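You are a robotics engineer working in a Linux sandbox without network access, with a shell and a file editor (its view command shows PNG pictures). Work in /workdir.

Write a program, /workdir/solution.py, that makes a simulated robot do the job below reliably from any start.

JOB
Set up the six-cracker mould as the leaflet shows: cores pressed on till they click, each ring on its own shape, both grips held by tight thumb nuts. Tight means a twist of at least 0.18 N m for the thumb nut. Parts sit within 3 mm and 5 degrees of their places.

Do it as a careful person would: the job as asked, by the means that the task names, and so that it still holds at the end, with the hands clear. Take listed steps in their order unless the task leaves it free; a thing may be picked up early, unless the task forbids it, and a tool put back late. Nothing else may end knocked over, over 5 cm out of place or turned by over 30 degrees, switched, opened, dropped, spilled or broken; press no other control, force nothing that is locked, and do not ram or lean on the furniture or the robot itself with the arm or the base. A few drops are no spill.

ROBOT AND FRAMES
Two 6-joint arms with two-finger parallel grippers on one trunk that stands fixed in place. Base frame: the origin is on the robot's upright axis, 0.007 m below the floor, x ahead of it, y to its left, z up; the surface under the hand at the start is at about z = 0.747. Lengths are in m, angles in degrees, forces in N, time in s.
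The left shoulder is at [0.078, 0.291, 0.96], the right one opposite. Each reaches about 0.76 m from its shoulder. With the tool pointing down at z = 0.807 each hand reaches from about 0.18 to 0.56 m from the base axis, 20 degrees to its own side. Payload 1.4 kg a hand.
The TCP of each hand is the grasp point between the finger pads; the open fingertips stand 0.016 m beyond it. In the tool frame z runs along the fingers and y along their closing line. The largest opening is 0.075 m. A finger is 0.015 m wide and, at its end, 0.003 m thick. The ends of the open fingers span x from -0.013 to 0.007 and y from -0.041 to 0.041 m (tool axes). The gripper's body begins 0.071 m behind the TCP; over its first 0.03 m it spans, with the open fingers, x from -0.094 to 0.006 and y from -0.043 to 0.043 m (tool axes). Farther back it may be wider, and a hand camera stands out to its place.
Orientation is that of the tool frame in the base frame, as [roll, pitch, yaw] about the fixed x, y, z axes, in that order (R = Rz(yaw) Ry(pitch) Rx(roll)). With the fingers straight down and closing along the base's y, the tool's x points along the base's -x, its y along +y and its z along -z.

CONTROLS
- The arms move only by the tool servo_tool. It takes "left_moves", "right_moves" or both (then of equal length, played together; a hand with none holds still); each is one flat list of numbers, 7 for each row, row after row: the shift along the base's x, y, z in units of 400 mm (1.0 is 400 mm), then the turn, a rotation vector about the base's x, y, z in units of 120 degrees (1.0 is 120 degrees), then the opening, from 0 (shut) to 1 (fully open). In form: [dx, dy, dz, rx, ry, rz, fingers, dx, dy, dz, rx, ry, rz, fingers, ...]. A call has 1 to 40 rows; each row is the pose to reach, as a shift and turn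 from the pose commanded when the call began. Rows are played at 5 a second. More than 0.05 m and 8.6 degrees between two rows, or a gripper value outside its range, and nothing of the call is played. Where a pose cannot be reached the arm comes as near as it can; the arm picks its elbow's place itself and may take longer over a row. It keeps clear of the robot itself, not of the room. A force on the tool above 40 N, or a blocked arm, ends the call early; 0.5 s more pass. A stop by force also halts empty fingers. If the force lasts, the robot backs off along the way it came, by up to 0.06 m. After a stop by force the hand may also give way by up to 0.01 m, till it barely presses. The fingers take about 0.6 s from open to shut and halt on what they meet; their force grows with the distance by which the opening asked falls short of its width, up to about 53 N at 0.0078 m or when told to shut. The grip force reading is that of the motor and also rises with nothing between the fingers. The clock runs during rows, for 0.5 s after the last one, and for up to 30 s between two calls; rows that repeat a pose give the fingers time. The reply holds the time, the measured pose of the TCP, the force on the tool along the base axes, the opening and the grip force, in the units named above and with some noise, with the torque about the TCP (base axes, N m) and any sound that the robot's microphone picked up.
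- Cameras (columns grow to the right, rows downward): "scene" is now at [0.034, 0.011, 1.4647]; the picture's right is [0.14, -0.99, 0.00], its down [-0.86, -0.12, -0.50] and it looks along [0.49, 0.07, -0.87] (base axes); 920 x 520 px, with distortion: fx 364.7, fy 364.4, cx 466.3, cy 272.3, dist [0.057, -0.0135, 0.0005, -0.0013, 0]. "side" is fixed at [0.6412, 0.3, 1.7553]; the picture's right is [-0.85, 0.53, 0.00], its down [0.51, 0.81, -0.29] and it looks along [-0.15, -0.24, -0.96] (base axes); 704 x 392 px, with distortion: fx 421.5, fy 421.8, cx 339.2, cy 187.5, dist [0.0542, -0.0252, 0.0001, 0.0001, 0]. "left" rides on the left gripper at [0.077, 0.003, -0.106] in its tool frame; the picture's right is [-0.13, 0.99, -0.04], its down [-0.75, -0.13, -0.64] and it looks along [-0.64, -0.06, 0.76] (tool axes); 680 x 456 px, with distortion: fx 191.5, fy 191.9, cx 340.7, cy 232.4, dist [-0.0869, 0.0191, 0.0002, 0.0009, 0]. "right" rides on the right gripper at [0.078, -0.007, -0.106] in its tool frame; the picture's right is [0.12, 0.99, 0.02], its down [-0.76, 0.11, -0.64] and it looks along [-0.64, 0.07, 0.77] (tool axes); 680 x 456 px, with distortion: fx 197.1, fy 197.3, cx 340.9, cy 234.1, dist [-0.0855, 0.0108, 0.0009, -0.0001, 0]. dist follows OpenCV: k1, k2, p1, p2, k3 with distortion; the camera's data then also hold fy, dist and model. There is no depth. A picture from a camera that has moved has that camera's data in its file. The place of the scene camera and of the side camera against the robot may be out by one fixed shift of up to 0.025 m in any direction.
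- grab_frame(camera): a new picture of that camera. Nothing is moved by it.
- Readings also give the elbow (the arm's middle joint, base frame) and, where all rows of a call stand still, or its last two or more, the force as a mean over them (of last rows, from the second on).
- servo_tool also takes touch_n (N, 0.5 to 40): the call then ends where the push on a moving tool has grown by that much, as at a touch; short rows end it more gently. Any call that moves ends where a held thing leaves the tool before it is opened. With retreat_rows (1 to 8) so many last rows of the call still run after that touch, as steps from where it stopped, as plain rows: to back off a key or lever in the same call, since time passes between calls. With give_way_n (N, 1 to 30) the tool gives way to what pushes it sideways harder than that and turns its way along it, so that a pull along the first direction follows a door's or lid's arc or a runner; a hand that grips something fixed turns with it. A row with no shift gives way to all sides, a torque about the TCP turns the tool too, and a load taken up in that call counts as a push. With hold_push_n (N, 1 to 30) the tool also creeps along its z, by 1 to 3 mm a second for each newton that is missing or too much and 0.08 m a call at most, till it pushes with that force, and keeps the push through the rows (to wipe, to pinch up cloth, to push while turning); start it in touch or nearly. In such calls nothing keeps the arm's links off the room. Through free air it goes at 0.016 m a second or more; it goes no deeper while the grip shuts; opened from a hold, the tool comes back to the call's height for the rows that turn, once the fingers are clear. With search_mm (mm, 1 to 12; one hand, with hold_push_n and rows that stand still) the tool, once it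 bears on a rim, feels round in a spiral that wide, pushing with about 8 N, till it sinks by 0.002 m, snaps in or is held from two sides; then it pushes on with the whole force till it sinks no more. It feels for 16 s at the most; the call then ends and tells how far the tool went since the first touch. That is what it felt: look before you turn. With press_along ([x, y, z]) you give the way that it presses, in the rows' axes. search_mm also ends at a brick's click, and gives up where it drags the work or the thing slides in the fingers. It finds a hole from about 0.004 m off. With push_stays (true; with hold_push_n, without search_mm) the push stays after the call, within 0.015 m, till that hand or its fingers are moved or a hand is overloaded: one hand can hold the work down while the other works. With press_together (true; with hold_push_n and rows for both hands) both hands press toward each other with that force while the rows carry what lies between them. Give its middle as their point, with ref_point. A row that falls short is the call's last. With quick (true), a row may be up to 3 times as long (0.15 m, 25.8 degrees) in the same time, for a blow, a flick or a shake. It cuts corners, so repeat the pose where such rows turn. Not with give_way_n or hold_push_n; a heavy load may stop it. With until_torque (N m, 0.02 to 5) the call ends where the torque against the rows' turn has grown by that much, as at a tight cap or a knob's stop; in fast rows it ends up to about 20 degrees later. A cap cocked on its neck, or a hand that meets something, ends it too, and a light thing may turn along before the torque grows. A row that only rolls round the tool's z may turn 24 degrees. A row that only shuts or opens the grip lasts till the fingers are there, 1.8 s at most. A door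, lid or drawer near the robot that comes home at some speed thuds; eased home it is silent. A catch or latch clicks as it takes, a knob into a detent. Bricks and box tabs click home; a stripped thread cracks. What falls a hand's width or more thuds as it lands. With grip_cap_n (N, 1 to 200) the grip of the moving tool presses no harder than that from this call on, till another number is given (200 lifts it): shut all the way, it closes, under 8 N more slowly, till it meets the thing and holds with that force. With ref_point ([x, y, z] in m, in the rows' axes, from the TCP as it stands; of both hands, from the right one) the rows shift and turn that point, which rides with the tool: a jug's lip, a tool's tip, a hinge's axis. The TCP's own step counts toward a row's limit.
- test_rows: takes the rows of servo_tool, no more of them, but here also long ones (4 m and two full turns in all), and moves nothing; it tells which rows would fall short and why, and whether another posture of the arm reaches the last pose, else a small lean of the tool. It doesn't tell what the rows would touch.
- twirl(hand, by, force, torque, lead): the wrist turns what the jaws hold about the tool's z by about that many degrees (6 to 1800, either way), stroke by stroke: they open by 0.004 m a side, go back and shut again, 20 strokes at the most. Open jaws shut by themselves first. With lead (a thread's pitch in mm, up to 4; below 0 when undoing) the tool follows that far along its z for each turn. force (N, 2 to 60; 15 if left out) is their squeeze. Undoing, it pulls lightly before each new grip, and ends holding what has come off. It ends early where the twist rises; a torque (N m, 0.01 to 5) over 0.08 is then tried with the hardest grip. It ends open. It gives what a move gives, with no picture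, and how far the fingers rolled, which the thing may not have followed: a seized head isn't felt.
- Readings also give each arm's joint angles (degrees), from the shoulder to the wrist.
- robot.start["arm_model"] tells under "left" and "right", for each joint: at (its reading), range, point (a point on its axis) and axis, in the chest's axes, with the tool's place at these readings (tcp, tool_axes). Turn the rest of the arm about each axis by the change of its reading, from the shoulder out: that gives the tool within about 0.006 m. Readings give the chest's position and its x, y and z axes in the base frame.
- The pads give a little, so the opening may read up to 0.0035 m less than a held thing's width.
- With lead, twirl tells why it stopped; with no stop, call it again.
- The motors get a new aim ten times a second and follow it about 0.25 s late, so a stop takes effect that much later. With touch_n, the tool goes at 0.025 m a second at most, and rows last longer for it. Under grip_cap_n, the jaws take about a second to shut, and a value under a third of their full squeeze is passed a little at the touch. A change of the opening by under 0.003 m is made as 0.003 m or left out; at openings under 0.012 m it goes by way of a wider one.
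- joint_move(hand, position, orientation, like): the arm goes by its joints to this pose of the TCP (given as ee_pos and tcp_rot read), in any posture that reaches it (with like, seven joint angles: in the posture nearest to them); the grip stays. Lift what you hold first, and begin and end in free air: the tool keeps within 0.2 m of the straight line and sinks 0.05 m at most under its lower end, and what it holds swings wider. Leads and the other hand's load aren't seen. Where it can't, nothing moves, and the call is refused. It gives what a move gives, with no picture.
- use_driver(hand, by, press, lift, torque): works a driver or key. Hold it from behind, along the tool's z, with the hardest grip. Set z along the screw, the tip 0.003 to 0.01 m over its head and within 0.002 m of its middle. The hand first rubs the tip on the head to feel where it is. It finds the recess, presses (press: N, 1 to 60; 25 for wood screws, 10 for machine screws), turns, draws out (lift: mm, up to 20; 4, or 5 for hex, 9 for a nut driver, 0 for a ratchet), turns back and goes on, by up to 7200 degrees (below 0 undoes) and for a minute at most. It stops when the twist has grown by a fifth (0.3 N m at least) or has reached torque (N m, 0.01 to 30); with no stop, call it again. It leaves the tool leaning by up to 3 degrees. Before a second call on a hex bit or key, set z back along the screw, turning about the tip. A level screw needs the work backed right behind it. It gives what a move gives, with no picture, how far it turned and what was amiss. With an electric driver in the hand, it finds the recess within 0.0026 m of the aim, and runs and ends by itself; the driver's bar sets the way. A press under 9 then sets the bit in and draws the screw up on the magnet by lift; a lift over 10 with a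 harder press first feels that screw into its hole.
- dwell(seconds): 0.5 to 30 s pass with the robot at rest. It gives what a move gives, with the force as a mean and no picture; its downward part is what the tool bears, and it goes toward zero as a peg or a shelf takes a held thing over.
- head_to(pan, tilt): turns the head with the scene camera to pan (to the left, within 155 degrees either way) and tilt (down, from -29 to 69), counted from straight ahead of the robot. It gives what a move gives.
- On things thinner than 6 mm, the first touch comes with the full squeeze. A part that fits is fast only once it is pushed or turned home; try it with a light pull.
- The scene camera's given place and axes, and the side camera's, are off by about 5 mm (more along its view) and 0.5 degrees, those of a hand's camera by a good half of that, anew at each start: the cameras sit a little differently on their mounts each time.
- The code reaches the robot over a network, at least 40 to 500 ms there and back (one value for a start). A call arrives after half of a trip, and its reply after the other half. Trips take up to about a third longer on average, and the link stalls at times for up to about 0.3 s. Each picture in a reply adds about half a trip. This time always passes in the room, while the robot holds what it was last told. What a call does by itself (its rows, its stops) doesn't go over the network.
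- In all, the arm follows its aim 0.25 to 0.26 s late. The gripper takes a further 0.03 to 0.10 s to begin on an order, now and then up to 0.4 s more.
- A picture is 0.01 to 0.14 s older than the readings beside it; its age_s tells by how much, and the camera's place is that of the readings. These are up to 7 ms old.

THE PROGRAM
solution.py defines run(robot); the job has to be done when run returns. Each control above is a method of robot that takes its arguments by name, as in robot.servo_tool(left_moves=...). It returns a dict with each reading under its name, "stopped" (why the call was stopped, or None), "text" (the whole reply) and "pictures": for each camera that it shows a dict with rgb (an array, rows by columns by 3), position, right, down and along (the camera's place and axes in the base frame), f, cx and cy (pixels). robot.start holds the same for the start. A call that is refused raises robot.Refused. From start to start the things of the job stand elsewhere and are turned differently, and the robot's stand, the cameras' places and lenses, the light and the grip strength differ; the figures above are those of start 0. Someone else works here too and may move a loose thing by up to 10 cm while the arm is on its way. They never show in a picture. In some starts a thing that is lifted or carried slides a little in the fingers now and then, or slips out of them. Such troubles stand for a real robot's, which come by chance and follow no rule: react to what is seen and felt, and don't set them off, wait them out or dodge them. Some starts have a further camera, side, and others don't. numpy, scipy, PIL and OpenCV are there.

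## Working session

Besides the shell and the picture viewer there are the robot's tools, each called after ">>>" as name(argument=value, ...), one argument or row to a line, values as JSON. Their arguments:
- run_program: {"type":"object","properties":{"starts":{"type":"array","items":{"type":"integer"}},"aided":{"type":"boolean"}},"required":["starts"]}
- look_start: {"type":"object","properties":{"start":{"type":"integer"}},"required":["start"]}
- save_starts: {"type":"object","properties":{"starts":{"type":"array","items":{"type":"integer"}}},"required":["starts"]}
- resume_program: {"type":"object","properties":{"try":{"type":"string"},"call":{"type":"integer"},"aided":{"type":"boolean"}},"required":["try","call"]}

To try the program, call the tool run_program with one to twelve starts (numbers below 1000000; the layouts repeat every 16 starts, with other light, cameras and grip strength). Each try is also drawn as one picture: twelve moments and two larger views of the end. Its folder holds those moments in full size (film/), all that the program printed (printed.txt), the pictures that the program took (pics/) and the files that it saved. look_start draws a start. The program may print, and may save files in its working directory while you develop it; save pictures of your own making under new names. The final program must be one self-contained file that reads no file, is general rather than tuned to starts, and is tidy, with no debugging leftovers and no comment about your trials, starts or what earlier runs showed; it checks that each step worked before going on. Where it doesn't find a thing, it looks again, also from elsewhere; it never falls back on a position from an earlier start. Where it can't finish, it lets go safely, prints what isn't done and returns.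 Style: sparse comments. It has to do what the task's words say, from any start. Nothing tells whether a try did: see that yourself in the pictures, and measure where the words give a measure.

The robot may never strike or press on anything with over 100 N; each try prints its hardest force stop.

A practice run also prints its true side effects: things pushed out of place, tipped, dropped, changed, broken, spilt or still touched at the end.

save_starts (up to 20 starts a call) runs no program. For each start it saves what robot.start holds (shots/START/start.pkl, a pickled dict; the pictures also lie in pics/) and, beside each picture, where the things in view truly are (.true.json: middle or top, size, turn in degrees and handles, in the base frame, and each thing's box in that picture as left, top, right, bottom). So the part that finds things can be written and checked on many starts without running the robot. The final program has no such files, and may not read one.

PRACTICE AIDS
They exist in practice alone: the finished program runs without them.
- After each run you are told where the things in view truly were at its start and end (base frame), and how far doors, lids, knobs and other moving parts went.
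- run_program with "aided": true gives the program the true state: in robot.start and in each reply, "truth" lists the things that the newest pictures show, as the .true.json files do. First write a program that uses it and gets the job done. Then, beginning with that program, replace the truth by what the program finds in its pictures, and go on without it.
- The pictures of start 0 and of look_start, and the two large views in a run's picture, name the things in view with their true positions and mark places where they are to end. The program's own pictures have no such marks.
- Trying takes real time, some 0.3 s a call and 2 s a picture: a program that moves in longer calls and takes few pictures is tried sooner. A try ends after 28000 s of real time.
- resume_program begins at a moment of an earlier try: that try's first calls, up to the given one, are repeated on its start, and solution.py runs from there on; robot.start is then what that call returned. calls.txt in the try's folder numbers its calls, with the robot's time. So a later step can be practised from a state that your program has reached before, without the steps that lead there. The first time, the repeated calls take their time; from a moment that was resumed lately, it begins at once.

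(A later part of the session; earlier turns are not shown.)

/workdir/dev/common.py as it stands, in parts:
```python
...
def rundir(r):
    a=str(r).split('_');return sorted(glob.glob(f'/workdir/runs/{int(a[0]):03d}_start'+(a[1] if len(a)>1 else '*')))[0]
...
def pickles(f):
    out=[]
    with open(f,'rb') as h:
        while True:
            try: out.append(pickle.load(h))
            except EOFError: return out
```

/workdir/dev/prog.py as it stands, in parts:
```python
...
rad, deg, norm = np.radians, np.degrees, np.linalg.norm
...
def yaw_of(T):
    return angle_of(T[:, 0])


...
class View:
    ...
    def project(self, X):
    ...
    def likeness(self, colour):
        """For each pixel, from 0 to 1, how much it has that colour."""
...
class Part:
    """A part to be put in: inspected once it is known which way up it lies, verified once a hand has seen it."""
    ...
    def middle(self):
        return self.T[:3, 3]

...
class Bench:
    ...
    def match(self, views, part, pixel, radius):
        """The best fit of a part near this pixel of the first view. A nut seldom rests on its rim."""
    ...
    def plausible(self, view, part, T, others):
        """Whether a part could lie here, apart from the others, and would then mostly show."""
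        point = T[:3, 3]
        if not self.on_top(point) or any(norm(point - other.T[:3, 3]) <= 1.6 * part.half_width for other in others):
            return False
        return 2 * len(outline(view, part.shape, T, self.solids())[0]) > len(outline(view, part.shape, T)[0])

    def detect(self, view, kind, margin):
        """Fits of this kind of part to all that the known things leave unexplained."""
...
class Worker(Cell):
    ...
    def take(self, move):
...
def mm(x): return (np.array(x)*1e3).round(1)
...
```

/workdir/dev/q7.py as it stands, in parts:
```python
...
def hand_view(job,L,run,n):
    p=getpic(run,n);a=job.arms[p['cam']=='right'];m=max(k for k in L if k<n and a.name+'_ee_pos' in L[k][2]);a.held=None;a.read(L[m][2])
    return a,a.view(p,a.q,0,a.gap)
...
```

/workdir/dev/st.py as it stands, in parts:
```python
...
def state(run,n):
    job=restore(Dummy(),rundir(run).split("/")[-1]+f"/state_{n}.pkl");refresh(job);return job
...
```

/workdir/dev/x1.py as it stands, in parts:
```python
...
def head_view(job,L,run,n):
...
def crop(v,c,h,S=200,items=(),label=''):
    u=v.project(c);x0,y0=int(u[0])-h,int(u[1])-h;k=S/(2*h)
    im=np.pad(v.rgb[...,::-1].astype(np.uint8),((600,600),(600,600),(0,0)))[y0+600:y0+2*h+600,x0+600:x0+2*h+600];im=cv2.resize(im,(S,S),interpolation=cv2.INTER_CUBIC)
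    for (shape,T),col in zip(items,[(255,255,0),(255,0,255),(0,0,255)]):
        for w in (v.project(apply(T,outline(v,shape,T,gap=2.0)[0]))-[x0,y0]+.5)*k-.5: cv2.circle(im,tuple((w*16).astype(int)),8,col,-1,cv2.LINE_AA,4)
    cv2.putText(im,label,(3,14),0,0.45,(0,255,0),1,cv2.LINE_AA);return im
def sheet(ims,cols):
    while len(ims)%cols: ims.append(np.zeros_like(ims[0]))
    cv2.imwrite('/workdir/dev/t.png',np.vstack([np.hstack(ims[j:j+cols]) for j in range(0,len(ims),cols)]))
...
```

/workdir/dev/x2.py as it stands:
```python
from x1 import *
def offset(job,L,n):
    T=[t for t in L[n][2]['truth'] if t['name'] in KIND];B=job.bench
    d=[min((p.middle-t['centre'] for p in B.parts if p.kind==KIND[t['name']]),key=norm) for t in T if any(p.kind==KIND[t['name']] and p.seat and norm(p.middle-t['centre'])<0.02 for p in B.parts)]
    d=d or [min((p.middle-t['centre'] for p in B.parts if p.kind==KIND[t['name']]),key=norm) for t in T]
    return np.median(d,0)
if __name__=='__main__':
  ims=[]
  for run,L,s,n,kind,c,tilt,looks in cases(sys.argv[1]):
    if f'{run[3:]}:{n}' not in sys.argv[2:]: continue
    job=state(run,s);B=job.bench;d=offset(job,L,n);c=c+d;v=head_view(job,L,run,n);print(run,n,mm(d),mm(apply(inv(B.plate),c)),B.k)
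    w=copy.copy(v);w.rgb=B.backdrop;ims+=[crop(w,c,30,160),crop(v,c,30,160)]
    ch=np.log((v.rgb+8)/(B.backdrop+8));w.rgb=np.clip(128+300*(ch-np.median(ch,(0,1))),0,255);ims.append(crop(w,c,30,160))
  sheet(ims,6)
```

>>> run_program(
  starts=[202,203,205,206,207,198,194,197],
  aided=true,
)

```text
start 202: the program ran to its end; ended at 2117 s after 1095 calls; force stops 0; side effects: none; picture: runs/055_start202/film.png
truly, at the start (base frame, m): round ring middle [0.771, 0.159, 0.762], turned -91.0 degrees; six-sided ring middle [0.624, 0.132, 0.762], turned 30.0 degrees; square ring middle [0.555, 0.154, 0.762], turned -88.0 degrees; round ring middle [0.601, -0.365, 0.762], turned -42.0 degrees; six-sided ring middle [0.48, -0.336, 0.762], turned 117.0 degrees; square ring middle [0.708, -0.341, 0.762], turned 100.0 degrees; wooden grip middle [0.51, 0.021, 0.762], turned -124.0 degrees; wooden grip middle [0.502, -0.17, 0.762], turned -129.0 degrees; mould core middle [0.437, 0.067, 0.761], turned 62.0 degrees; mould core middle [0.455, -0.003, 0.761], turned -17.0 degrees; mould core middle [0.435, -0.054, 0.761], turned -40.0 degrees; mould core middle [0.449, -0.097, 0.765], turned 160.0 degrees; mould core middle [0.458, -0.123, 0.761], turned -14.0 degrees; mould core middle [0.433, -0.182, 0.761], turned 26.0 degrees; thumb nut middle [0.435, 0.22, 0.76], turned 18.0 degrees; thumb nut middle [0.413, -0.242, 0.76], turned -17.0 degrees
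truly, at the end (base frame, m): round ring middle [0.515, 0.001, 0.778], turned -114.0 degrees; six-sided ring middle [0.584, -0.081, 0.778], turned -35.0 degrees; square ring middle [0.591, -0.006, 0.778], turned -95.0 degrees; round ring middle [0.578, -0.155, 0.778], turned 4.0 degrees; six-sided ring middle [0.508, -0.074, 0.778], turned -156.0 degrees; square ring middle [0.501, -0.148, 0.778], turned 85.0 degrees; wooden grip middle [0.532, -0.218, 0.778], turned 174.0 degrees; wooden grip middle [0.526, -0.267, 0.77], turned 173.0 degrees; mould core middle [0.515, 0.001, 0.787], turned -164.0 degrees; mould core middle [0.592, -0.006, 0.787], turned -116.0 degrees; mould core middle [0.585, -0.081, 0.787], turned -161.0 degrees; mould core middle [0.508, -0.074, 0.787], turned -153.0 degrees; mould core middle [0.578, -0.156, 0.787], turned 53.0 degrees; mould core middle [0.501, -0.149, 0.787], turned 121.0 degrees; thumb nut middle [0.381, 0.122, 0.76], turned 20.0 degrees; thumb nut middle [0.311, -0.232, 0.76], turned -17.0 degrees
^^^^^^
RuntimeError: given up

start 203: the program ran to its end; ended at 2185 s after 1092 calls; force stops 0; side effects: none; picture: runs/055_start203/film.png
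truly, at the start (base frame, m): round ring middle [0.67, 0.436, 0.758], turned 39.0 degrees; six-sided ring middle [0.553, 0.4, 0.761], turned 18.0 degrees; square ring middle [0.56, -0.07, 0.761], turned -64.0 degrees; round ring middle [0.462, 0.37, 0.761], turned 54.0 degrees; six-sided ring middle [0.656, -0.127, 0.761], turned 76.0 degrees; square ring middle [0.713, -0.043, 0.761], turned -109.0 degrees; wooden grip middle [0.485, 0.209, 0.761], turned 114.0 degrees; wooden grip middle [0.501, 0.045, 0.761], turned 107.0 degrees; mould core middle [0.412, 0.297, 0.76], turned -37.0 degrees; mould core middle [0.401, 0.176, 0.764], turned 92.0 degrees; mould core middle [0.42, 0.139, 0.764], turned -136.0 degrees; mould core middle [0.44, 0.082, 0.764], turned -105.0 degrees; mould core middle [0.459, 0.043, 0.76], turned -57.0 degrees; mould core middle [0.447, -0.014, 0.764], turned 179.0 degrees; thumb nut middle [0.375, 0.332, 0.759], turned 171.0 degrees; thumb nut middle [0.476, -0.131, 0.759], turned -161.0 degrees
truly, at the end (base frame, m): round ring middle [0.567, 0.056, 0.777], turned -59.0 degrees; six-sided ring middle [0.475, 0.11, 0.777], turned -17.0 degrees; square ring middle [0.492, 0.039, 0.777], turned -77.0 degrees; round ring middle [0.458, 0.182, 0.777], turned 42.0 degrees; six-sided ring middle [0.55, 0.129, 0.777], turned 103.0 degrees; square ring middle [0.533, 0.201, 0.777], turned -76.0 degrees; wooden grip middle [0.479, 0.256, 0.777], turned -166.0 degrees; wooden grip middle [0.545, -0.017, 0.777], turned 13.0 degrees; mould core middle [0.532, 0.201, 0.786], turned 60.0 degrees; mould core middle [0.55, 0.128, 0.786], turned 122.0 degrees; mould core middle [0.458, 0.183, 0.786], turned -114.0 degrees; mould core middle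 [0.475, 0.111, 0.786], turned -103.0 degrees; mould core middle [0.567, 0.056, 0.786], turned 163.0 degrees; mould core middle [0.493, 0.038, 0.786], turned -173.0 degrees; thumb nut middle [0.48, 0.255, 0.793], turned -123.0 degrees; thumb nut middle [0.545, -0.016, 0.798], turned -7.0 degrees

start 205: the program ran to its end; ended at 1510 s after 775 calls; force stops 0; side effects: none; picture: runs/055_start205/film.png
truly, at the start (base frame, m): round ring middle [0.697, -0.031, 0.762], turned -116.0 degrees; six-sided ring middle [0.565, -0.003, 0.765], turned -139.0 degrees; square ring middle [0.509, -0.493, 0.765], turned 164.0 degrees; round ring middle [0.45, -0.021, 0.765], turned 164.0 degrees; six-sided ring middle [0.407, -0.451, 0.765], turned 161.0 degrees; square ring middle [0.613, -0.535, 0.765], turned -32.0 degrees; wooden grip middle [0.438, -0.173, 0.765], turned -88.0 degrees; wooden grip middle [0.415, -0.333, 0.765], turned 86.0 degrees; mould core middle [0.372, -0.127, 0.764], turned -30.0 degrees; mould core middle [0.3, -0.17, 0.755], turned 177.0 degrees; mould core middle [0.352, -0.249, 0.769], turned -17.0 degrees; mould core middle [0.36, -0.292, 0.764], turned -12.0 degrees; mould core middle [0.328, -0.315, 0.769], turned -10.0 degrees; mould core middle [0.325, -0.427, 0.764], turned -46.0 degrees; thumb nut middle [0.374, -0.044, 0.763], turned 67.0 degrees; thumb nut middle [0.34, -0.454, 0.763], turned -7.0 degrees
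truly, at the end (base frame, m): round ring middle [0.602, -0.005, 0.765], turned -119.0 degrees; six-sided ring middle [0.523, 0.003, 0.765], turned -140.0 degrees; square ring middle [0.456, -0.486, 0.765], turned 163.0 degrees; round ring middle [0.407, -0.013, 0.765], turned 163.0 degrees; six-sided ring middle [0.356, -0.441, 0.765], turned 160.0 degrees; square ring middle [0.559, -0.53, 0.765], turned -33.0 degrees; wooden grip middle [0.391, -0.162, 0.765], turned -90.0 degrees; wooden grip middle [0.366, -0.324, 0.765], turned 85.0 degrees; mould core middle [0.471, -0.173, 0.793], turned 121.0 degrees; mould core middle [0.462, -0.254, 0.793], turned -112.0 degrees; mould core middle [0.554, -0.183, 0.793], turned 100.0 degrees; mould core middle [0.544, -0.264, 0.793], turned 59.0 degrees; mould core middle [0.452, -0.334, 0.793], turned -14.0 degrees; mould core middle [0.469, -0.051, 0.764], turned -61.0 degrees; thumb nut middle [0.33, -0.034, 0.763], turned 66.0 degrees; thumb nut middle [0.289, -0.444, 0.763], turned -8.0 degrees

start 206: the program ran to its end; ended at 2061 s after 1026 calls; force stops 0; side effects: none; picture: runs/055_start206/film.png
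truly, at the start (base frame, m): round ring middle [0.748, 0.341, 0.747], turned 97.0 degrees; six-sided ring middle [0.592, 0.313, 0.75], turned 22.0 degrees; square ring middle [0.506, 0.322, 0.75], turned 57.0 degrees; round ring middle [0.692, -0.182, 0.75], turned -96.0 degrees; six-sided ring middle [0.577, -0.132, 0.75], turned 57.0 degrees; square ring middle [0.789, -0.125, 0.75], turned -34.0 degrees; wooden grip middle [0.505, 0.184, 0.75], turned -86.0 degrees; wooden grip middle [0.539, -0.024, 0.75], turned 89.0 degrees; mould core middle [0.438, 0.188, 0.749], turned 38.0 degrees; mould core middle [0.382, 0.163, 0.741], turned -116.0 degrees; mould core middle [0.429, 0.096, 0.753], turned 24.0 degrees; mould core middle [0.437, 0.026, 0.753], turned 149.0 degrees; mould core middle [0.472, -0.031, 0.749], turned -18.0 degrees; mould core middle [0.468, -0.087, 0.753], turned 35.0 degrees; thumb nut middle [0.419, 0.363, 0.748], turned 128.0 degrees; thumb nut middle [0.497, -0.162, 0.748], turned -35.0 degrees
truly, at the end (base frame, m): round ring middle [0.48, 0.155, 0.767], turned -125.0 degrees; six-sided ring middle [0.49, 0.076, 0.767], turned -23.0 degrees; square ring middle [0.561, 0.164, 0.767], turned 97.0 degrees; round ring middle [0.579, 0.006, 0.767], turned 16.0 degrees; six-sided ring middle [0.57, 0.086, 0.767], turned 37.0 degrees; square ring middle [0.499, -0.003, 0.767], turned -83.0 degrees; wooden grip middle [0.383, 0.174, 0.75], turned -84.0 degrees; wooden grip middle [0.423, -0.038, 0.75], turned 87.0 degrees; mould core middle [0.57, 0.086, 0.777], turned 81.0 degrees; mould core middle [0.49, 0.076, 0.777], turned 87.0 degrees; mould core middle [0.561, 0.164, 0.777], turned 67.0 degrees; mould core middle [0.48,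 0.155, 0.777], turned -152.0 degrees; mould core middle [0.58, 0.007, 0.777], turned -49.0 degrees; mould core middle [0.499, -0.003, 0.777], turned 53.0 degrees; thumb nut middle [0.296, 0.352, 0.748], turned 128.0 degrees; thumb nut middle [0.375, -0.173, 0.748], turned -35.0 degrees

start 207: the program ran to its end; ended at 2010 s after 1028 calls; force stops 0; side effects: none; picture: runs/055_start207/film.png
truly, at the start (base frame, m): round ring middle [0.635, 0.226, 0.767], turned -86.0 degrees; six-sided ring middle [0.768, 0.288, 0.767], turned 142.0 degrees; square ring middle [0.522, 0.234, 0.767], turned 96.0 degrees; round ring middle [0.664, -0.234, 0.767], turned 177.0 degrees; six-sided ring middle [0.562, -0.261, 0.767], turned 77.0 degrees; square ring middle [0.762, -0.219, 0.767], turned -95.0 degrees; wooden grip middle [0.55, 0.079, 0.767], turned -71.0 degrees; wooden grip middle [0.534, -0.113, 0.767], turned 129.0 degrees; mould core middle [0.425, 0.168, 0.766], turned -15.0 degrees; mould core middle [0.431, 0.122, 0.766], turned -177.0 degrees; mould core middle [0.461, 0.06, 0.766], turned 12.0 degrees; mould core middle [0.467, -0.023, 0.766], turned 52.0 degrees; mould core middle [0.455, -0.076, 0.766], turned -162.0 degrees; mould core middle [0.47, -0.115, 0.766], turned -97.0 degrees; thumb nut middle [0.442, 0.251, 0.764], turned 112.0 degrees; thumb nut middle [0.451, -0.251, 0.764], turned -161.0 degrees
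truly, at the end (base frame, m): round ring middle [0.519, 0.076, 0.783], turned -108.0 degrees; six-sided ring middle [0.6, -0.002, 0.783], turned -89.0 degrees; square ring middle [0.599, 0.077, 0.783], turned 91.0 degrees; round ring middle [0.601, -0.079, 0.783], turned -162.0 degrees; six-sided ring middle [0.52, -0.003, 0.783], turned 151.0 degrees; square ring middle [0.521, -0.081, 0.783], turned -179.0 degrees; wooden grip middle [0.556, 0.145, 0.783], turned 1.0 degrees; wooden grip middle [0.561, -0.149, 0.783], turned -179.0 degrees; mould core middle [0.601, -0.08, 0.793], turned -154.0 degrees; mould core middle [0.519, -0.003, 0.793], turned 128.0 degrees; mould core middle [0.6, -0.001, 0.793], turned -79.0 degrees; mould core middle [0.598, 0.077, 0.793], turned -67.0 degrees; mould core middle [0.521, -0.081, 0.793], turned -144.0 degrees; mould core middle [0.518, 0.076, 0.793], turned 141.0 degrees; thumb nut middle [0.326, 0.249, 0.764], turned 111.0 degrees; thumb nut middle [0.326, -0.254, 0.764], turned -162.0 degrees

start 198: the program ran to its end; ended at 1752 s after 1076 calls; force stops 0; side effects: none; picture: runs/055_start198/film.png
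truly, at the start (base frame, m): round ring middle [0.696, 0.31, 0.76], turned -23.0 degrees; six-sided ring middle [0.636, -0.218, 0.76], turned -76.0 degrees; square ring middle [0.463, 0.271, 0.76], turned -60.0 degrees; round ring middle [0.583, 0.294, 0.76], turned -171.0 degrees; six-sided ring middle [0.513, -0.242, 0.76], turned -154.0 degrees; square ring middle [0.721, -0.154, 0.76], turned -99.0 degrees; wooden grip middle [0.488, 0.125, 0.76], turned -113.0 degrees; wooden grip middle [0.502, -0.054, 0.76], turned 114.0 degrees; mould core middle [0.381, 0.198, 0.759], turned 108.0 degrees; mould core middle [0.385, 0.132, 0.759], turned 9.0 degrees; mould core middle [0.413, 0.08, 0.763], turned -142.0 degrees; mould core middle [0.428, -0.01, 0.763], turned 91.0 degrees; mould core middle [0.447, -0.06, 0.763], turned -136.0 degrees; mould core middle [0.446, -0.114, 0.763], turned 116.0 degrees; thumb nut middle [0.378, 0.283, 0.758], turned 103.0 degrees; thumb nut middle [0.442, -0.204, 0.758], turned 163.0 degrees
truly, at the end (base frame, m): round ring middle [0.586, -0.032, 0.776], turned -64.0 degrees; six-sided ring middle [0.58, 0.044, 0.776], turned -86.0 degrees; square ring middle [0.574, 0.118, 0.776], turned -85.0 degrees; round ring middle [0.497, 0.112, 0.776], turned 139.0 degrees; six-sided ring middle [0.504, 0.037, 0.776], turned -85.0 degrees; square ring middle [0.509, -0.038, 0.776], turned -86.0 degrees; wooden grip middle [0.529, 0.181, 0.776], turned 5.0 degrees; wooden grip middle [0.553, -0.1, 0.776], turned 4.0 degrees; mould core middle [0.58, 0.044, 0.785], turned -96.0 degrees; mould core middle [0.497, 0.112, 0.785], turned -151.0 degrees; mould core middle [0.503, 0.037, 0.785], turned -120.0 degrees; mould core middle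 [0.586, -0.032, 0.785], turned 177.0 degrees; mould core middle [0.574, 0.119, 0.785], turned -109.0 degrees; mould core middle [0.509, -0.038, 0.785], turned 114.0 degrees; thumb nut middle [0.291, 0.278, 0.758], turned 102.0 degrees; thumb nut middle [0.348, -0.21, 0.758], turned 163.0 degrees

start 194: the program ran to its end; ended at 4206 s after 1833 calls; force stops 0; side effects: none; picture: runs/055_start194/film.png
truly, at the start (base frame, m): round ring middle [0.391, 0.653, 0.756], turned 146.0 degrees; six-sided ring middle [0.308, 0.602, 0.756], turned 85.0 degrees; square ring middle [0.206, 0.571, 0.756], turned 160.0 degrees; round ring middle [0.611, 0.198, 0.756], turned -159.0 degrees; six-sided ring middle [0.503, 0.168, 0.756], turned -169.0 degrees; square ring middle [0.69, 0.289, 0.756], turned -59.0 degrees; wooden grip middle [0.324, 0.396, 0.756], turned 127.0 degrees; wooden grip middle [0.412, 0.259, 0.756], turned 133.0 degrees; mould core middle [0.204, 0.385, 0.755], turned -61.0 degrees; mould core middle [0.247, 0.347, 0.755], turned 6.0 degrees; mould core middle [0.306, 0.316, 0.755], turned 67.0 degrees; mould core middle [0.312, 0.291, 0.759], turned -175.0 degrees; mould core middle [0.338, 0.25, 0.755], turned 17.0 degrees; mould core middle [0.369, 0.208, 0.755], turned 121.0 degrees; thumb nut middle [0.167, 0.471, 0.753], turned 28.0 degrees; thumb nut middle [0.463, 0.092, 0.753], turned -82.0 degrees
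truly, at the end (base frame, m): round ring middle [0.395, 0.47, 0.773], turned 124.0 degrees; six-sided ring middle [0.445, 0.405, 0.773], turned 68.0 degrees; square ring middle [0.462, 0.522, 0.773], turned -142.0 degrees; round ring middle [0.562, 0.392, 0.773], turned -134.0 degrees; six-sided ring middle [0.512, 0.457, 0.773], turned -112.0 degrees; square ring middle [0.496, 0.34, 0.773], turned -52.0 degrees; wooden grip middle [0.384, 0.552, 0.773], turned -142.0 degrees; wooden grip middle [0.596, 0.258, 0.764], turned -142.0 degrees; mould core middle [0.563, 0.392, 0.783], turned -132.0 degrees; mould core middle [0.395, 0.47, 0.783], turned 129.0 degrees; mould core middle [0.512, 0.457, 0.783], turned -169.0 degrees; mould core middle [0.462, 0.522, 0.783], turned -174.0 degrees; mould core middle [0.496, 0.34, 0.783], turned -78.0 degrees; mould core middle [0.446, 0.405, 0.783], turned -71.0 degrees; thumb nut middle [0.464, 0.091, 0.753], turned -82.0 degrees; metal ring mould middle [0.738, 0.158, 0.746], turned -125.0 degrees
^^^^^^
RuntimeError: given up

start 197: the program ran to its end; ended at 2033 s after 999 calls; force stops 0; side effects: none; picture: runs/055_start197/film.png
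truly, at the start (base frame, m): round ring middle [0.749, 0.284, 0.761], turned 88.0 degrees; six-sided ring middle [0.627, 0.28, 0.761], turned 144.0 degrees; square ring middle [0.534, 0.273, 0.761], turned 117.0 degrees; round ring middle [0.654, -0.209, 0.761], turned 178.0 degrees; six-sided ring middle [0.559, -0.214, 0.761], turned 175.0 degrees; square ring middle [0.758, -0.208, 0.761], turned 137.0 degrees; wooden grip middle [0.537, 0.156, 0.761], turned -121.0 degrees; wooden grip middle [0.537, -0.034, 0.761], turned 89.0 degrees; mould core middle [0.461, 0.25, 0.76], turned 13.0 degrees; mould core middle [0.447, 0.185, 0.76], turned -25.0 degrees; mould core middle [0.452, 0.1, 0.764], turned 116.0 degrees; mould core middle [0.447, 0.033, 0.764], turned -163.0 degrees; mould core middle [0.458, -0.01, 0.76], turned -20.0 degrees; mould core middle [0.478, -0.064, 0.76], turned -78.0 degrees; thumb nut middle [0.435, 0.29, 0.759], turned 170.0 degrees; thumb nut middle [0.493, -0.108, 0.759], turned -33.0 degrees
truly, at the end (base frame, m): round ring middle [0.523, 0.133, 0.778], turned 56.0 degrees; six-sided ring middle [0.604, 0.056, 0.778], turned 151.0 degrees; square ring middle [0.603, 0.134, 0.778], turned 91.0 degrees; round ring middle [0.605, -0.022, 0.778], turned -166.0 degrees; six-sided ring middle [0.523, 0.055, 0.778], turned -89.0 degrees; square ring middle [0.524, -0.024, 0.778], turned 91.0 degrees; wooden grip middle [0.561, 0.203, 0.778], turned 1.0 degrees; wooden grip middle [0.565, -0.091, 0.778], turned 1.0 degrees; mould core middle [0.605, -0.022, 0.788], turned -42.0 degrees; mould core middle [0.522, 0.134, 0.788], turned 166.0 degrees; mould core middle [0.524, 0.055, 0.788], turned 122.0 degrees; mould core middle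 [0.603, 0.135, 0.788], turned -145.0 degrees; mould core middle [0.525, -0.023, 0.788], turned 133.0 degrees; mould core middle [0.604, 0.057, 0.788], turned -138.0 degrees; thumb nut middle [0.436, 0.069, 0.759], turned 134.0 degrees; thumb nut middle [0.375, -0.11, 0.759], turned -32.0 degrees
```

```bash
cd /workdir && cat > dev/dr.sh <<'EOF'
for d in runs/0$1_start*; do echo "== ${d#*start}"; grep -E "^(DROP|GIVEN|TROUBLE|DRAG)" $d/notes.txt | grep -v "on purpose" | sed -e "s/\['.*//; s/\[[^]]*\] on plate//; s/\.[0-9]//g; s/  */ /g; s/TROUBLE/ T/; s/ cost.*//; s/the hand does not get to.*/noget/; s/there is no room to take.*/noroom/; s/a [a-z ]* is not where.*/notseen/; s/the fingers did not close.*/noclose/; s/no part for.*/nopart/" | tr '\n' ' ' | sed 's/DROP/\n/g; s/  */ /g' | cut -c1-260 | grep .; done
EOF
bash dev/dr.sh 55
```

```text
== 194
 221 core [ -33 -136 2] tilt 90 T 330 notseen 
 398 core [-17 -51 1] tilt 90 
 468 core [ -5 -86 2] tilt 90 
 739 grip [ -53 -199 -5] tilt 90 T 798 noroom DRAG 803 grip [565 253 757] T 843 noroom DRAG 848 grip [565 253 757] T 903 noroom DRAG 908 grip [566. 253 757] T 928 noroom DRAG 933 grip [565 252 757] T 988 noroom DRAG 993 grip [566 251 757] T 1058 noroom DRAG 10
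 1692 grip [ -16 -210 -13] tilt 0 
 1715 grip [ -13. -215 -13] tilt 180 
 1738 grip [ -19 -206 -5] tilt 90 T 1751 noclose T 1765 noclose T 1779 noclose T 1793 noclose T 1807 noclose T 1817 noroom T 1828 noclose GIVEN UP 1833 grip 
== 197
 290 core [3 8 0] tilt 90 
 485 core [ -16 -128 4] tilt 0 T 503 noclose 
 554 core [ 29 -153 -0] tilt 90 
 799 grip [-101. 116. -0] tilt 12 
 841 grip [-27 131 9] tilt 90 
 885 grip [-86 183 -7] tilt 153 DRAG 926 grip [480 231 764. ] DRAG 939 grip [481 232 764. ] 
 963 grip [ -1 204 -15] tilt 0 
== 198
 209 core [-75 -85 4] tilt 0 
 336 core [-30. -36 0] tilt 90 T 352 notseen 
 423 core [ -4 -19 1] tilt 90 T 436 noroom T 454 noclose T 468 noroom T 480 notseen T 755 stopped in row 5 (right hand): the held thing left the tool; the commanded pose is now the measured one 
 781 grip [-102. 9 -6] tilt 28 T 814 stopped in row 5 (left hand): the held thing left the tool; the commanded pose is now the measured one 
 840 grip [-47 119 10] tilt 37 T 857 noclose T 871 noroom T 892 noget 
 937 grip [-85 126 2] tilt 12 T 976 noget 
 1000 grip [-63 165 0] tilt 12 
== 202
 619 grip [ -10 -112 9] tilt 90 
 663 grip [ 3 -169 -5] tilt 90 
 686 grip [ -19 -116 10] tilt 37 
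 728 grip [ -41 -154 16] tilt 32 DRAG 739 grip [ 480 -228 800] T 739 nopart T 754 noclose DRAG 763 grip [ 480. -228 800] T 763 nopart T 772 notseen DRAG 781 grip [ 479 -226 802] DRAG 793 grip [ 481 -228 798] T 793 nopart T 808 noclose DRAG 817 grip [ 481 -228 
== 203
 521 grip [-40 119 12] tilt 14 T 541 noclose T 577 stopped in row 5 (left hand): the held thing left the tool; the commanded pose is now the measured one 
 603 grip [ -1 211 -13] tilt 0 T 616 noclose 
 661 grip [ -82 -129 2] tilt 15 
 709 grip [ -89 -140 5] tilt 18 
 751 grip [ -75 -141 4] tilt 16 
 823 nut [-82 225 -15] tilt 180 
 1007 nut [ -74 -186 -15] tilt 0 
 1039 nut [ -10 -151 18] tilt 0 
== 205
 248 core [-77. 29 -0] tilt 90 
 294 core [ 34 -88 11] tilt 0 
 346 core [ 14 155 -0] tilt 90 T 359 notseen T 374 noclose 
 472 core [-95 77 1] tilt 46 
 544 core [-52 12 11] tilt 0 
 693 core [31. 35 3] tilt 112 T 725 notseen 
== 206
 226 core [-73 -19 5] tilt 0 
 272 core [-81 -70 1] tilt 90 
 372 core [-66 45. 5] tilt 0 
 539 core [ 7 -121. 1] tilt 90 
 607 core [ 18 -33 0] tilt 90 
 682 core [ -9 -110 1] tilt 90 
 846 yellow [ 35. 165 -0] tilt 31 
 909 yellow [ 49 -149 2] tilt 0 
 954 yellow [ 42 -145 2] tilt 0 
== 207
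 T 68 notseen T 84 notseen T 138 notseen T 154 notseen T 170 notseen 
 536 pink [ -57 -140 3] tilt 0 
 651 green [ -19 -107 7] tilt 8 
 714 pink [ 84 133 46] tilt 4 T 745 noroom 
 805 grip [-91 2 16] tilt 8 
 848 grip [-67 65 22] tilt 18 
 891 grip [ -46 -117 12] tilt 29 T 914 noget 
 954 grip [ -39 -119 8] tilt 19 
```

```bash
cd /workdir; awk '/^STATE 17[0-9]|^STATE 18/{exit} {print}' runs/055_start207/notes.txt | grep -vE "^(  (align|landed|held|hole|at plate|gone|set down|peck|press|confirm|plate)|plate|slide|calib)" | sed 's/  */ /g' | cut -c1-170 | head -50
```

```text
sweep 60 16 core [ 441.2 -415. 761.7] 0.57
audit 62 MISSED core [0.455, -0.076, 0.766] t90; EXTRA core [ 0.441 -0.415 0.762]
audit 63 MISSED core [0.455, -0.076, 0.766] t90; EXTRA core [ 0.441 -0.415 0.762]
STATE 64 0 0 0 0
 locate core [12.8 3. -7.4] tilt 90 merit 0.14
TROUBLE 68 a core is not where it was seen ['draw_board', '<genexpr>', 'deliver', 'inspect', 'locate']
sweep 77 16 core [ 441.7 -418.7 757.7] 0.58
audit 79 MISSED core [0.455, -0.076, 0.766] t90; EXTRA core [ 0.442 -0.419 0.758]
STATE 80 0 0 0 0
TROUBLE 84 a core is not where it was seen ['draw_board', '<genexpr>', 'deliver', 'inspect', 'locate']
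audit 88 MISSED core [0.456, -0.078, 0.766] t90; EXTRA core [ 0.442 -0.419 0.758]
STATE 89 0 0 0 0
 locate core [-0.2 1.6 1.5] tilt 90 merit 0.74
MOVE 93 core [430.7 113.5 768.2] tilt 90 cost 1.8 ('right', 55, 2, 'None', [499.8, -189.9, 779.8], -225, 35)
 locate core [-0. -0. -0.] tilt 90 merit 0.87
 locate core [-1.1 -0.2 0.7] tilt 90 merit 0.63
audit 111 MISSED core [0.455, -0.059, 0.766] t90; EXTRA core [ 0.442 -0.419 0.758]
STATE 112 0 0 0 0
 locate core [ 4.3 0.1 -0. ] tilt 90 merit 0.62
MOVE 116 core [459.1 55.9 766.7] tilt 90 cost 4.8 ('left', 15, -109, 'None', [476.6, 45.4, 775.2], 0, 15)
 locate core [ 0. 0.1 -0. ] tilt 90 merit 0.77
 locate core [-0.4 -0.1 0.3] tilt 90 merit 0.69
audit 133 MISSED core [0.455, -0.059, 0.766] t90; EXTRA core [ 0.442 -0.419 0.758]
STATE 134 0 0 0 0
 locate core [ 6.6 -9. -3.7] tilt 90 merit 0.12
TROUBLE 138 a core is not where it was seen ['draw_board', '<genexpr>', 'deliver', 'inspect', 'locate']
sweep 147 16 core [ 443.3 -426.6 757.7] 0.6
audit 149 MISSED core [0.455, -0.059, 0.766] t90; EXTRA core [ 0.443 -0.427 0.758]
STATE 150 0 0 0 0
TROUBLE 154 a core is not where it was seen ['draw_board', '<genexpr>', 'deliver', 'inspect', 'locate']
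sweep 163 16 core [ 444.3 -424. 757.7] 0.62
audit 165 MISSED core [0.455, -0.059, 0.766] t90; EXTRA core [ 0.444 -0.424 0.758]
STATE 166 0 0 0 0
TROUBLE 170 a core is not where it was seen ['draw_board', '<genexpr>', 'deliver', 'inspect', 'locate']
```

```bash
cd /workdir && python3 dev/x3.py 55 202:728 198:840 203:521 207:891 198:937 198:423 2>&1 | sed 's/np.float64//; s/  */ /g; s/\. / /g; s/\.\]/]/g; s/\.0\b//g'; awk '/^DROP 728/{p=1} /^TROUBLE 808/{exit} p' runs/055_start202/notes.txt | grep -vE "^(  (align|hole|peck|press|confirm|plate)|plate|STATE|audit)" | sed 's/  */ /g; s/\[.[a-z_]*., .*//' | cut -c1-150 | head -30
```

```text
55_198 423 core head [-14 -3 7] hand [-19 2 10] tilt 72/90 merit 0.37 single ([0, 0], (0.41)) cost 4.8 ('left', 30, [4, -3, 1]) t 0 7
55_198 840 grip head [-2 -1 -1] hand [-1 1 1] tilt 36/37 merit 0.82 single ([0, 0], (0.86)) cost 5.2 ('left', 0, [-40, 0, 3]) t 2 4
55_198 937 grip head [-9 -2 7] hand [-1 1 1] tilt 11/12 merit 0.71 single ([0, 0], (0.74)) cost 0.2 ('left', 10, [0, -0, 3]) t 2 5
55_202 728 grip head [-50 12 -7] hand [ -4 -1 -15] tilt 22/32 merit 0.48 single ([1, 16], (0.66)) cost inf False t 2 3
55_203 521 grip head [ 2 1 -3] hand [-0 0 1] tilt 13/14 merit 0.79 single ([0, -0], (0.82)) cost 0.2 ('left', 10, [40, -0, 3]) t 1 5
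55_207 891 grip head [-10 -1 -2] hand [-2 0 2] tilt 29/29 merit 0.76 single ([-0, 1], (0.85)) cost 3.3 ('right', 0, [-40, -0, 3]) t 2 6
DROP 728 grip [ 485. -227. 792.] on plate [ -41.2 -154.6 16.8] tilt 32
stray grip [ 488.4 -230.8 785.2] area 1154 score 0.78
 locate grip [-7.7 2.3 15.5] tilt 24 merit 0.78
MOVE 739 grip [ 480.7 -228.5 800.7] tilt 24 cost inf False
MOVE 739 grip [ 483.2 -247.8 828.6] tilt 4 cost inf False
DRAG 739 grip [ 480.7 -228.5 800.7] cost inf False
TROUBLE 739 no part for the left grip can be had ['advance']
stray grip [ 488.4 -230.8 785.2] area 1158 score 0.76
 locate grip [-6.8 1. 9.6] tilt 28 merit 0.84
MOVE 748 grip [ 481.6 -229.8 794.7] tilt 28 cost inf False
MOVE 748 grip [ 475.7 -255.3 828.6] tilt 4 cost 2.0 ('right', 30, -16, 'None', [377.3, -153.7, 774.0], 75, 30)
 locate grip [4. 8.3 0. ] tilt 0 merit 0.28
 locate grip [ 2.2 1.2 -3.9] tilt 0 merit 0.18
 landed [-0.7 -1.3 -1.1] opening 54.9
TROUBLE 754 the fingers did not close on a grip 
stray grip [ 486.1 -231.2 785.2] area 1167 score 0.78
 locate grip [-6. 2.5 15.4] tilt 24 merit 0.76
MOVE 763 grip [ 480. -228.7 800.5] tilt 24 cost inf False
MOVE 763 grip [ 481.2 -248.5 828.6] tilt 0 cost inf False
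DRAG 763 grip [ 480. -228.7 800.5] cost inf False
TROUBLE 763 no part for the left grip can be had ['advance']
stray grip [ 488.7 -230.8 785.2] area 1147 score 0.76
 locate grip [-8.7 1.8 14.1] tilt 34 merit 0.15
TROUBLE 772 a grip is not where it was seen 
stray grip [ 489. -231.1 785.2] area 1164 score 0.72
 locate grip [-9.2 4.2 17.2] tilt 33 merit 0.66
MOVE 781 grip [ 479.8 -226.8 802.4] tilt 33 cost inf False
MOVE 781 grip [ 475.2 -244. 828.6] tilt 0 cost inf False
DRAG 781 grip [ 479.8 -226.8 802.4] cost 2.5 ('right', [[479.8, -225.0, 854.0], [499.3, -191.3, 854.0]], -90, np.float64(20.0))
 borne [ -7.1 -0.7 -13.5] [-5.9, -0.9, 0.2]
```

```bash
cd /workdir && cat > dev/x6.py <<'EOF'
from x2 import *
ims=[]
def log(run): return {n:(name,k,r) for n,name,k,r in pickles(rundir(run)+'/log.pkl')}
run='55_202';L=log(run);job=state(run,726);B=job.bench;print([(str(p),str(p.seat),mm(p.middle).round().tolist()) for p in B.parts if p.kind=='grip']);c=np.array([.485,-.227,.792])
v=head_view(job,L,run,728);ims.append(crop(v,B.plate[:3,3]-[.06,0,0],130,300));m=[k for k in L if k>728 and L[k][0]=='grab_frame'][0];ims.append(crop(hand_view(job,L,run,m)[1],c,130,300))
run='55_207';L=log(run);job=state(run,64);B=job.bench;v=head_view(job,L,run,63);ims.append(crop(v,np.array([.45,-.23,.76]),110,300))
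ims.append(crop(hand_view(job,L,run,66)[1],np.array([.442,-.417,.76]),110,300));sheet(ims,4)
B.parts=[p for p in B.parts if p.middle[1]>-.4];print([(mm(f.T[:3,3]).round().tolist(),round(f.merit,2)) for f in B.detect(v,'core',0.05)],[mm(p.middle).round().tolist() for p in B.parts if p.kind=='core'])
EOF
python3 dev/x6.py | sed 's/np.float64//g; s/\.0\b//g'; grep -E "^(audit|sweep|STATE)" runs/055_start207/notes.txt | sed -n '1,7p;50,62p' | sed 's/  */ /g' | cut -c1-120
```

```text
[('grip', 'None', [488, -237, 829]), ('grip', 'None', [528, -252, 764])]
[([856, -112, 758], (0.34)), ([849, 16, 758], (0.34)), ([748, -305, 767], (0.37)), ([765, 329, 758], (0.34)), ([723, -341, 758], (0.43)), ([701, -301, 767], (0.5)), ([701, -378, 758], (0.37)), ([660, -302, 767], (0.44)), ([614, -311, 767], (0.35)), ([613, 348, 758], (0.31)), ([414, -285, 758], (0.39)), ([408, -89, 758], (0.4)), ([390, 277, 758], (0.39))] [[473, -122, 767], [469, -31, 767], [426, 163, 767], [432, 115, 767], [459, 54, 767]]
sweep 60 16 core [ 441.2 -415. 761.7] 0.57
audit 62 MISSED core [0.455, -0.076, 0.766] t90; EXTRA core [ 0.441 -0.415 0.762]
audit 63 MISSED core [0.455, -0.076, 0.766] t90; EXTRA core [ 0.441 -0.415 0.762]
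STATE 64 0 0 0 0
sweep 77 16 core [ 441.7 -418.7 757.7] 0.58
audit 79 MISSED core [0.455, -0.076, 0.766] t90; EXTRA core [ 0.442 -0.419 0.758]
STATE 80 0 0 0 0
STATE 898 6 6 0 0
STATE 919 6 6 0 0
STATE 952 DROP
STATE 961 6 6 0 0
STATE 1007 6 6 1 0
```

View /workdir/dev/t.png

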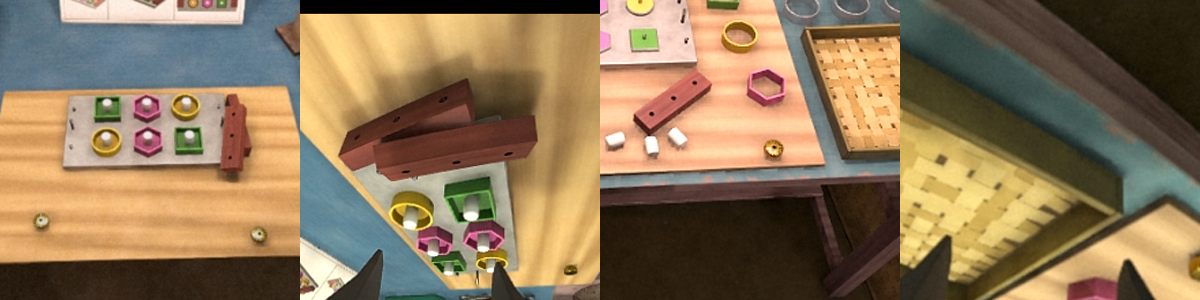

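```bash
cd /workdir && cat > dev/x7.py <<'EOF'
from x2 import *
def log(run): return {n:(name,k,r) for n,name,k,r in pickles(rundir(run)+'/log.pkl')}
run='55_207';L=log(run);job=state(run,64);B=job.bench;v=head_view(job,L,run,63);B.parts=[p for p in B.parts if p.middle[1]>-.4]
c=np.array([.457,-.083,.767]);p=Part('core',B.k,None);f=B.match([v],p,v.project(c),0.01);print(f and (mm(f.T[:3,3]),f.merit,B.plausible(v,p,f.T,B.parts)))
print([(str(p),mm(p.middle).round().tolist(),round(deg(yaw_of(p.T)))) for p in B.parts if p.kind=='grip'],v.palette.white,v.palette.colours['board'],v.palette.colours['white'])
w=copy.copy(v);w.rgb=np.dstack([v.likeness('white')*255]*3);ims=[crop(v,c,40,260),crop(w,c,40,260),crop(w,c,150,260)]
n=max(k for k in L if k<=60 and L[k][0]=='grab_frame');h=hand_view(job,L,run,n)[1];ims.append(crop(h,np.array([.441,-.415,.761]),50,260));sheet(ims,4)
EOF
python3 dev/x7.py | sed 's/np.float64//g; s/\.0\b//g'
```

```text
(array([457. , -84.1, 766.8]), (0.6627996563911438), True)
[('grip', [533, -121, 768], 129), ('grip', [549, 72, 768], 109)] [1.1382 0.9669 0.8961] [[0.1204 0.2066]
 [0.1629 0.2795]] [[0.   0.  ]
 [0.02 0.06]]
```

View /workdir/dev/t.png

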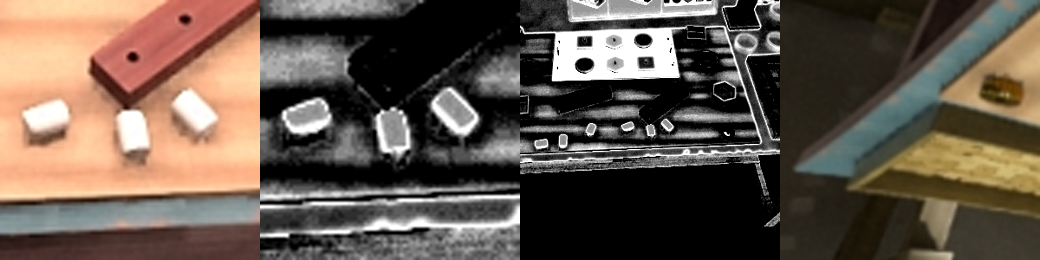

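```bash
cd /workdir && f(){ awk "/^$2/{p=1} p; /^$3/{exit}" runs/055_start$1/notes.txt | grep -vE "^(  (align|hole|press|confirm|plate)|plate|STATE|audit|stray)" | sed "s/  */ /g; s/\[ /[/g; s/\.[0-9]\b//g; s/; the commanded.*one//; s/'advance', '<genexpr>', //" | cut -c1-140; echo; }; f 203 "DROP 521" "TROUBLE 616"; f 198 "STATE 74[0-9]" "TROUBLE 814"; grep -n "def clasp" -A16 dev/src/d_arm.py | cut -d- -f2-;  grep -n "def gripping" -A3 dev/src/d_arm.py | cut -d- -f2-
```

```text
DROP 521 grip [447. 228. 787.] on plate [-40 119 12] tilt 14
 locate grip [-2 0 8. ] tilt 39 merit 0.73
MOVE 532 grip [447 230 792] tilt 39 cost 7 ('left', 10, -14, 'None', [417, 320, 774], 0, 9)
 locate grip [-0 1 -0] tilt 39 merit 0.73
 locate grip [0 -2 -4] tilt 50 merit 0.61
 landed [-0 2 5] opening 54
 locate grip [0 -1 -1] tilt 48 merit 0.51
 landed [-0 1 3] opening 54
TROUBLE 541 the fingers did not close on a grip ['deliver', 'take']
 locate grip [17 3 1] tilt 89 merit 0.87
 locate grip [-0 -0 -0] tilt 92 merit 0.85
MOVE 555 grip [447 225 785] tilt 92 cost 3 ('left', 30, 9, 'None', [400, 310, 786], 15, 56)
 locate grip [0 1 -0] tilt 90 merit 0.90
 locate grip [1 -0 -0] tilt 90 merit 0.80
 landed [-1 0 -0] opening 39
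 held [0 -0. 0. ] [-0 -0. -0] merit 0.91 gap -0
 held [-0 -0. 0] [-0. 0 0] merit 0.91 gap -0
 set down [-0 0 1] tilt 40
MOVE 570 grip [401. 325 763] tilt 0 cost 0 ('left', 10, 15, 'left grip', [481, 256, 788], 13, 9)
 locate grip [0. -0. -0] tilt 0 merit 0.85
 locate grip [0 -0 -1] tilt 0 merit 0.93
 landed [-1. -0 0] opening 54
TROUBLE 577 stopped in row 5 (left hand): the held thing left the tool ['deliver', 'take', 'rise', 'servo']
MOVE 587 grip [395 314 763] tilt 0 cost 0 ('left', 20, 11, 'left grip', [480, 255, 788], 13, 20)
 locate grip [0 -0. -0] tilt 0 merit 0.89
 locate grip [0 0 -1] tilt 0 merit 0.97
 landed [-0 0 2. ] opening 54
 held [-0 -0. 0] [0. -0 0] merit 0.87 gap -0
TROUBLE 597 dropped on purpose ['deliver', 'put_in', 'insert']
DROP 603 grip [464. 326. 761.] on plate [-1 211 -13] tilt 0
MOVE 610 grip [464 326 763] tilt 0 cost 0 ('left', 20, 5, 'left grip', [480, 255, 788], 13, 20)
 locate grip [0 -0. -0] tilt 0 merit 0.91
 locate grip [0 -0 -1] tilt 0 merit 0.15
 landed [-0 1 -2] opening 54
TROUBLE 616 the fingers did not close on a grip ['deliver', 'take']

MOVE 748 grip [398 118. 761] tilt 0 cost 0 ('right', 20, 66, 'right grip', [552, -99, 787], 4, 20)
 locate grip [0. 0. -0] tilt 0 merit 0.95
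 locate grip [0 -0 -0] tilt 0 merit 0.77
 landed [-0 0 -1] opening 54
TROUBLE 755 stopped in row 5 (right hand): the held thing left the tool ['deliver', 'take', 'rise', 'servo']
MOVE 765 grip [393 119 761] tilt 0 cost 0 ('right', 20, 69, 'right grip', [552, -99, 787], 4, 20)
 locate grip [0. 0. -0] tilt 0 merit 0.97
 locate grip [-0 0 -1. ] tilt 0 merit 0.95
 landed [-0 0 0] opening 54
 held [-0 -0. 0] [0. -0 0] merit 0.91 gap -0
TROUBLE 775 dropped on purpose ['deliver', 'put_in', 'insert']
DROP 781 grip [441. 42. 767.] on plate [-102. 9 -6] tilt 28
 locate grip [11 2 -13] tilt 27 merit 0.66
MOVE 792 grip [441 43 769] tilt 27 cost 4 ('left', 0, -85, 'None', [387, 83, 772], -59, 0)
 locate grip [-1 -1 -0] tilt 24 merit 0.65
 locate grip [0 -0 -1] tilt 27 merit 0.61
 landed [0 -1 2] opening 47
 held [0 -0. 0] [0. -0 -0. ] merit 0.55 gap -0
 held [-0 0. 0] [-0. 0 -0. ] merit 0.78 gap -0
 set down [0 -1 1] tilt 3
MOVE 807 grip [387 83 761] tilt 0 cost 0 ('left', 20, -59, 'left grip', [530, 181, 787], 4, 20)
 locate grip [0. -0 -0] tilt 0 merit 0.94
 locate grip [-0 -1. -1] tilt 0 merit 0.83
 landed [-1 -0 1] opening 54
TROUBLE 814 stopped in row 5 (left hand): the held thing left the tool ['deliver', 'take', 'rise', 'servo']

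235:    def clasp(self, width=None, force=200):
        """Shuts the fingers and tells whether they met something, of this width if one is given."""
        self.fingers(0, force)
        self.width = width or max(self.gap, 0.008)
        return self.gripping

    def shoot(self):
        """A picture and the readings that go with it. A hand that is still sliding is waited for."""
        for _ in range(4):
            picture, before = self.robot.grab_frame(camera=self.name)["pictures"][self.name], self.tool
            self.q = inverse(self.side, camera_pose(picture) @ inv(self.mount))
            if norm((self.tool - before)[:3, 3]) < 0.0025:
                break
        return picture, self.q, self.drive, self.gap

    def view(self, picture, q, drive, gap):
        tool = self.true_pose(q, drive)
232:    def gripping(self):
        return self.gap > 0.0004 and abs(self.gap + 0.001 - self.width) < 0.0035

    def clasp(self, width=None, force=200):
```

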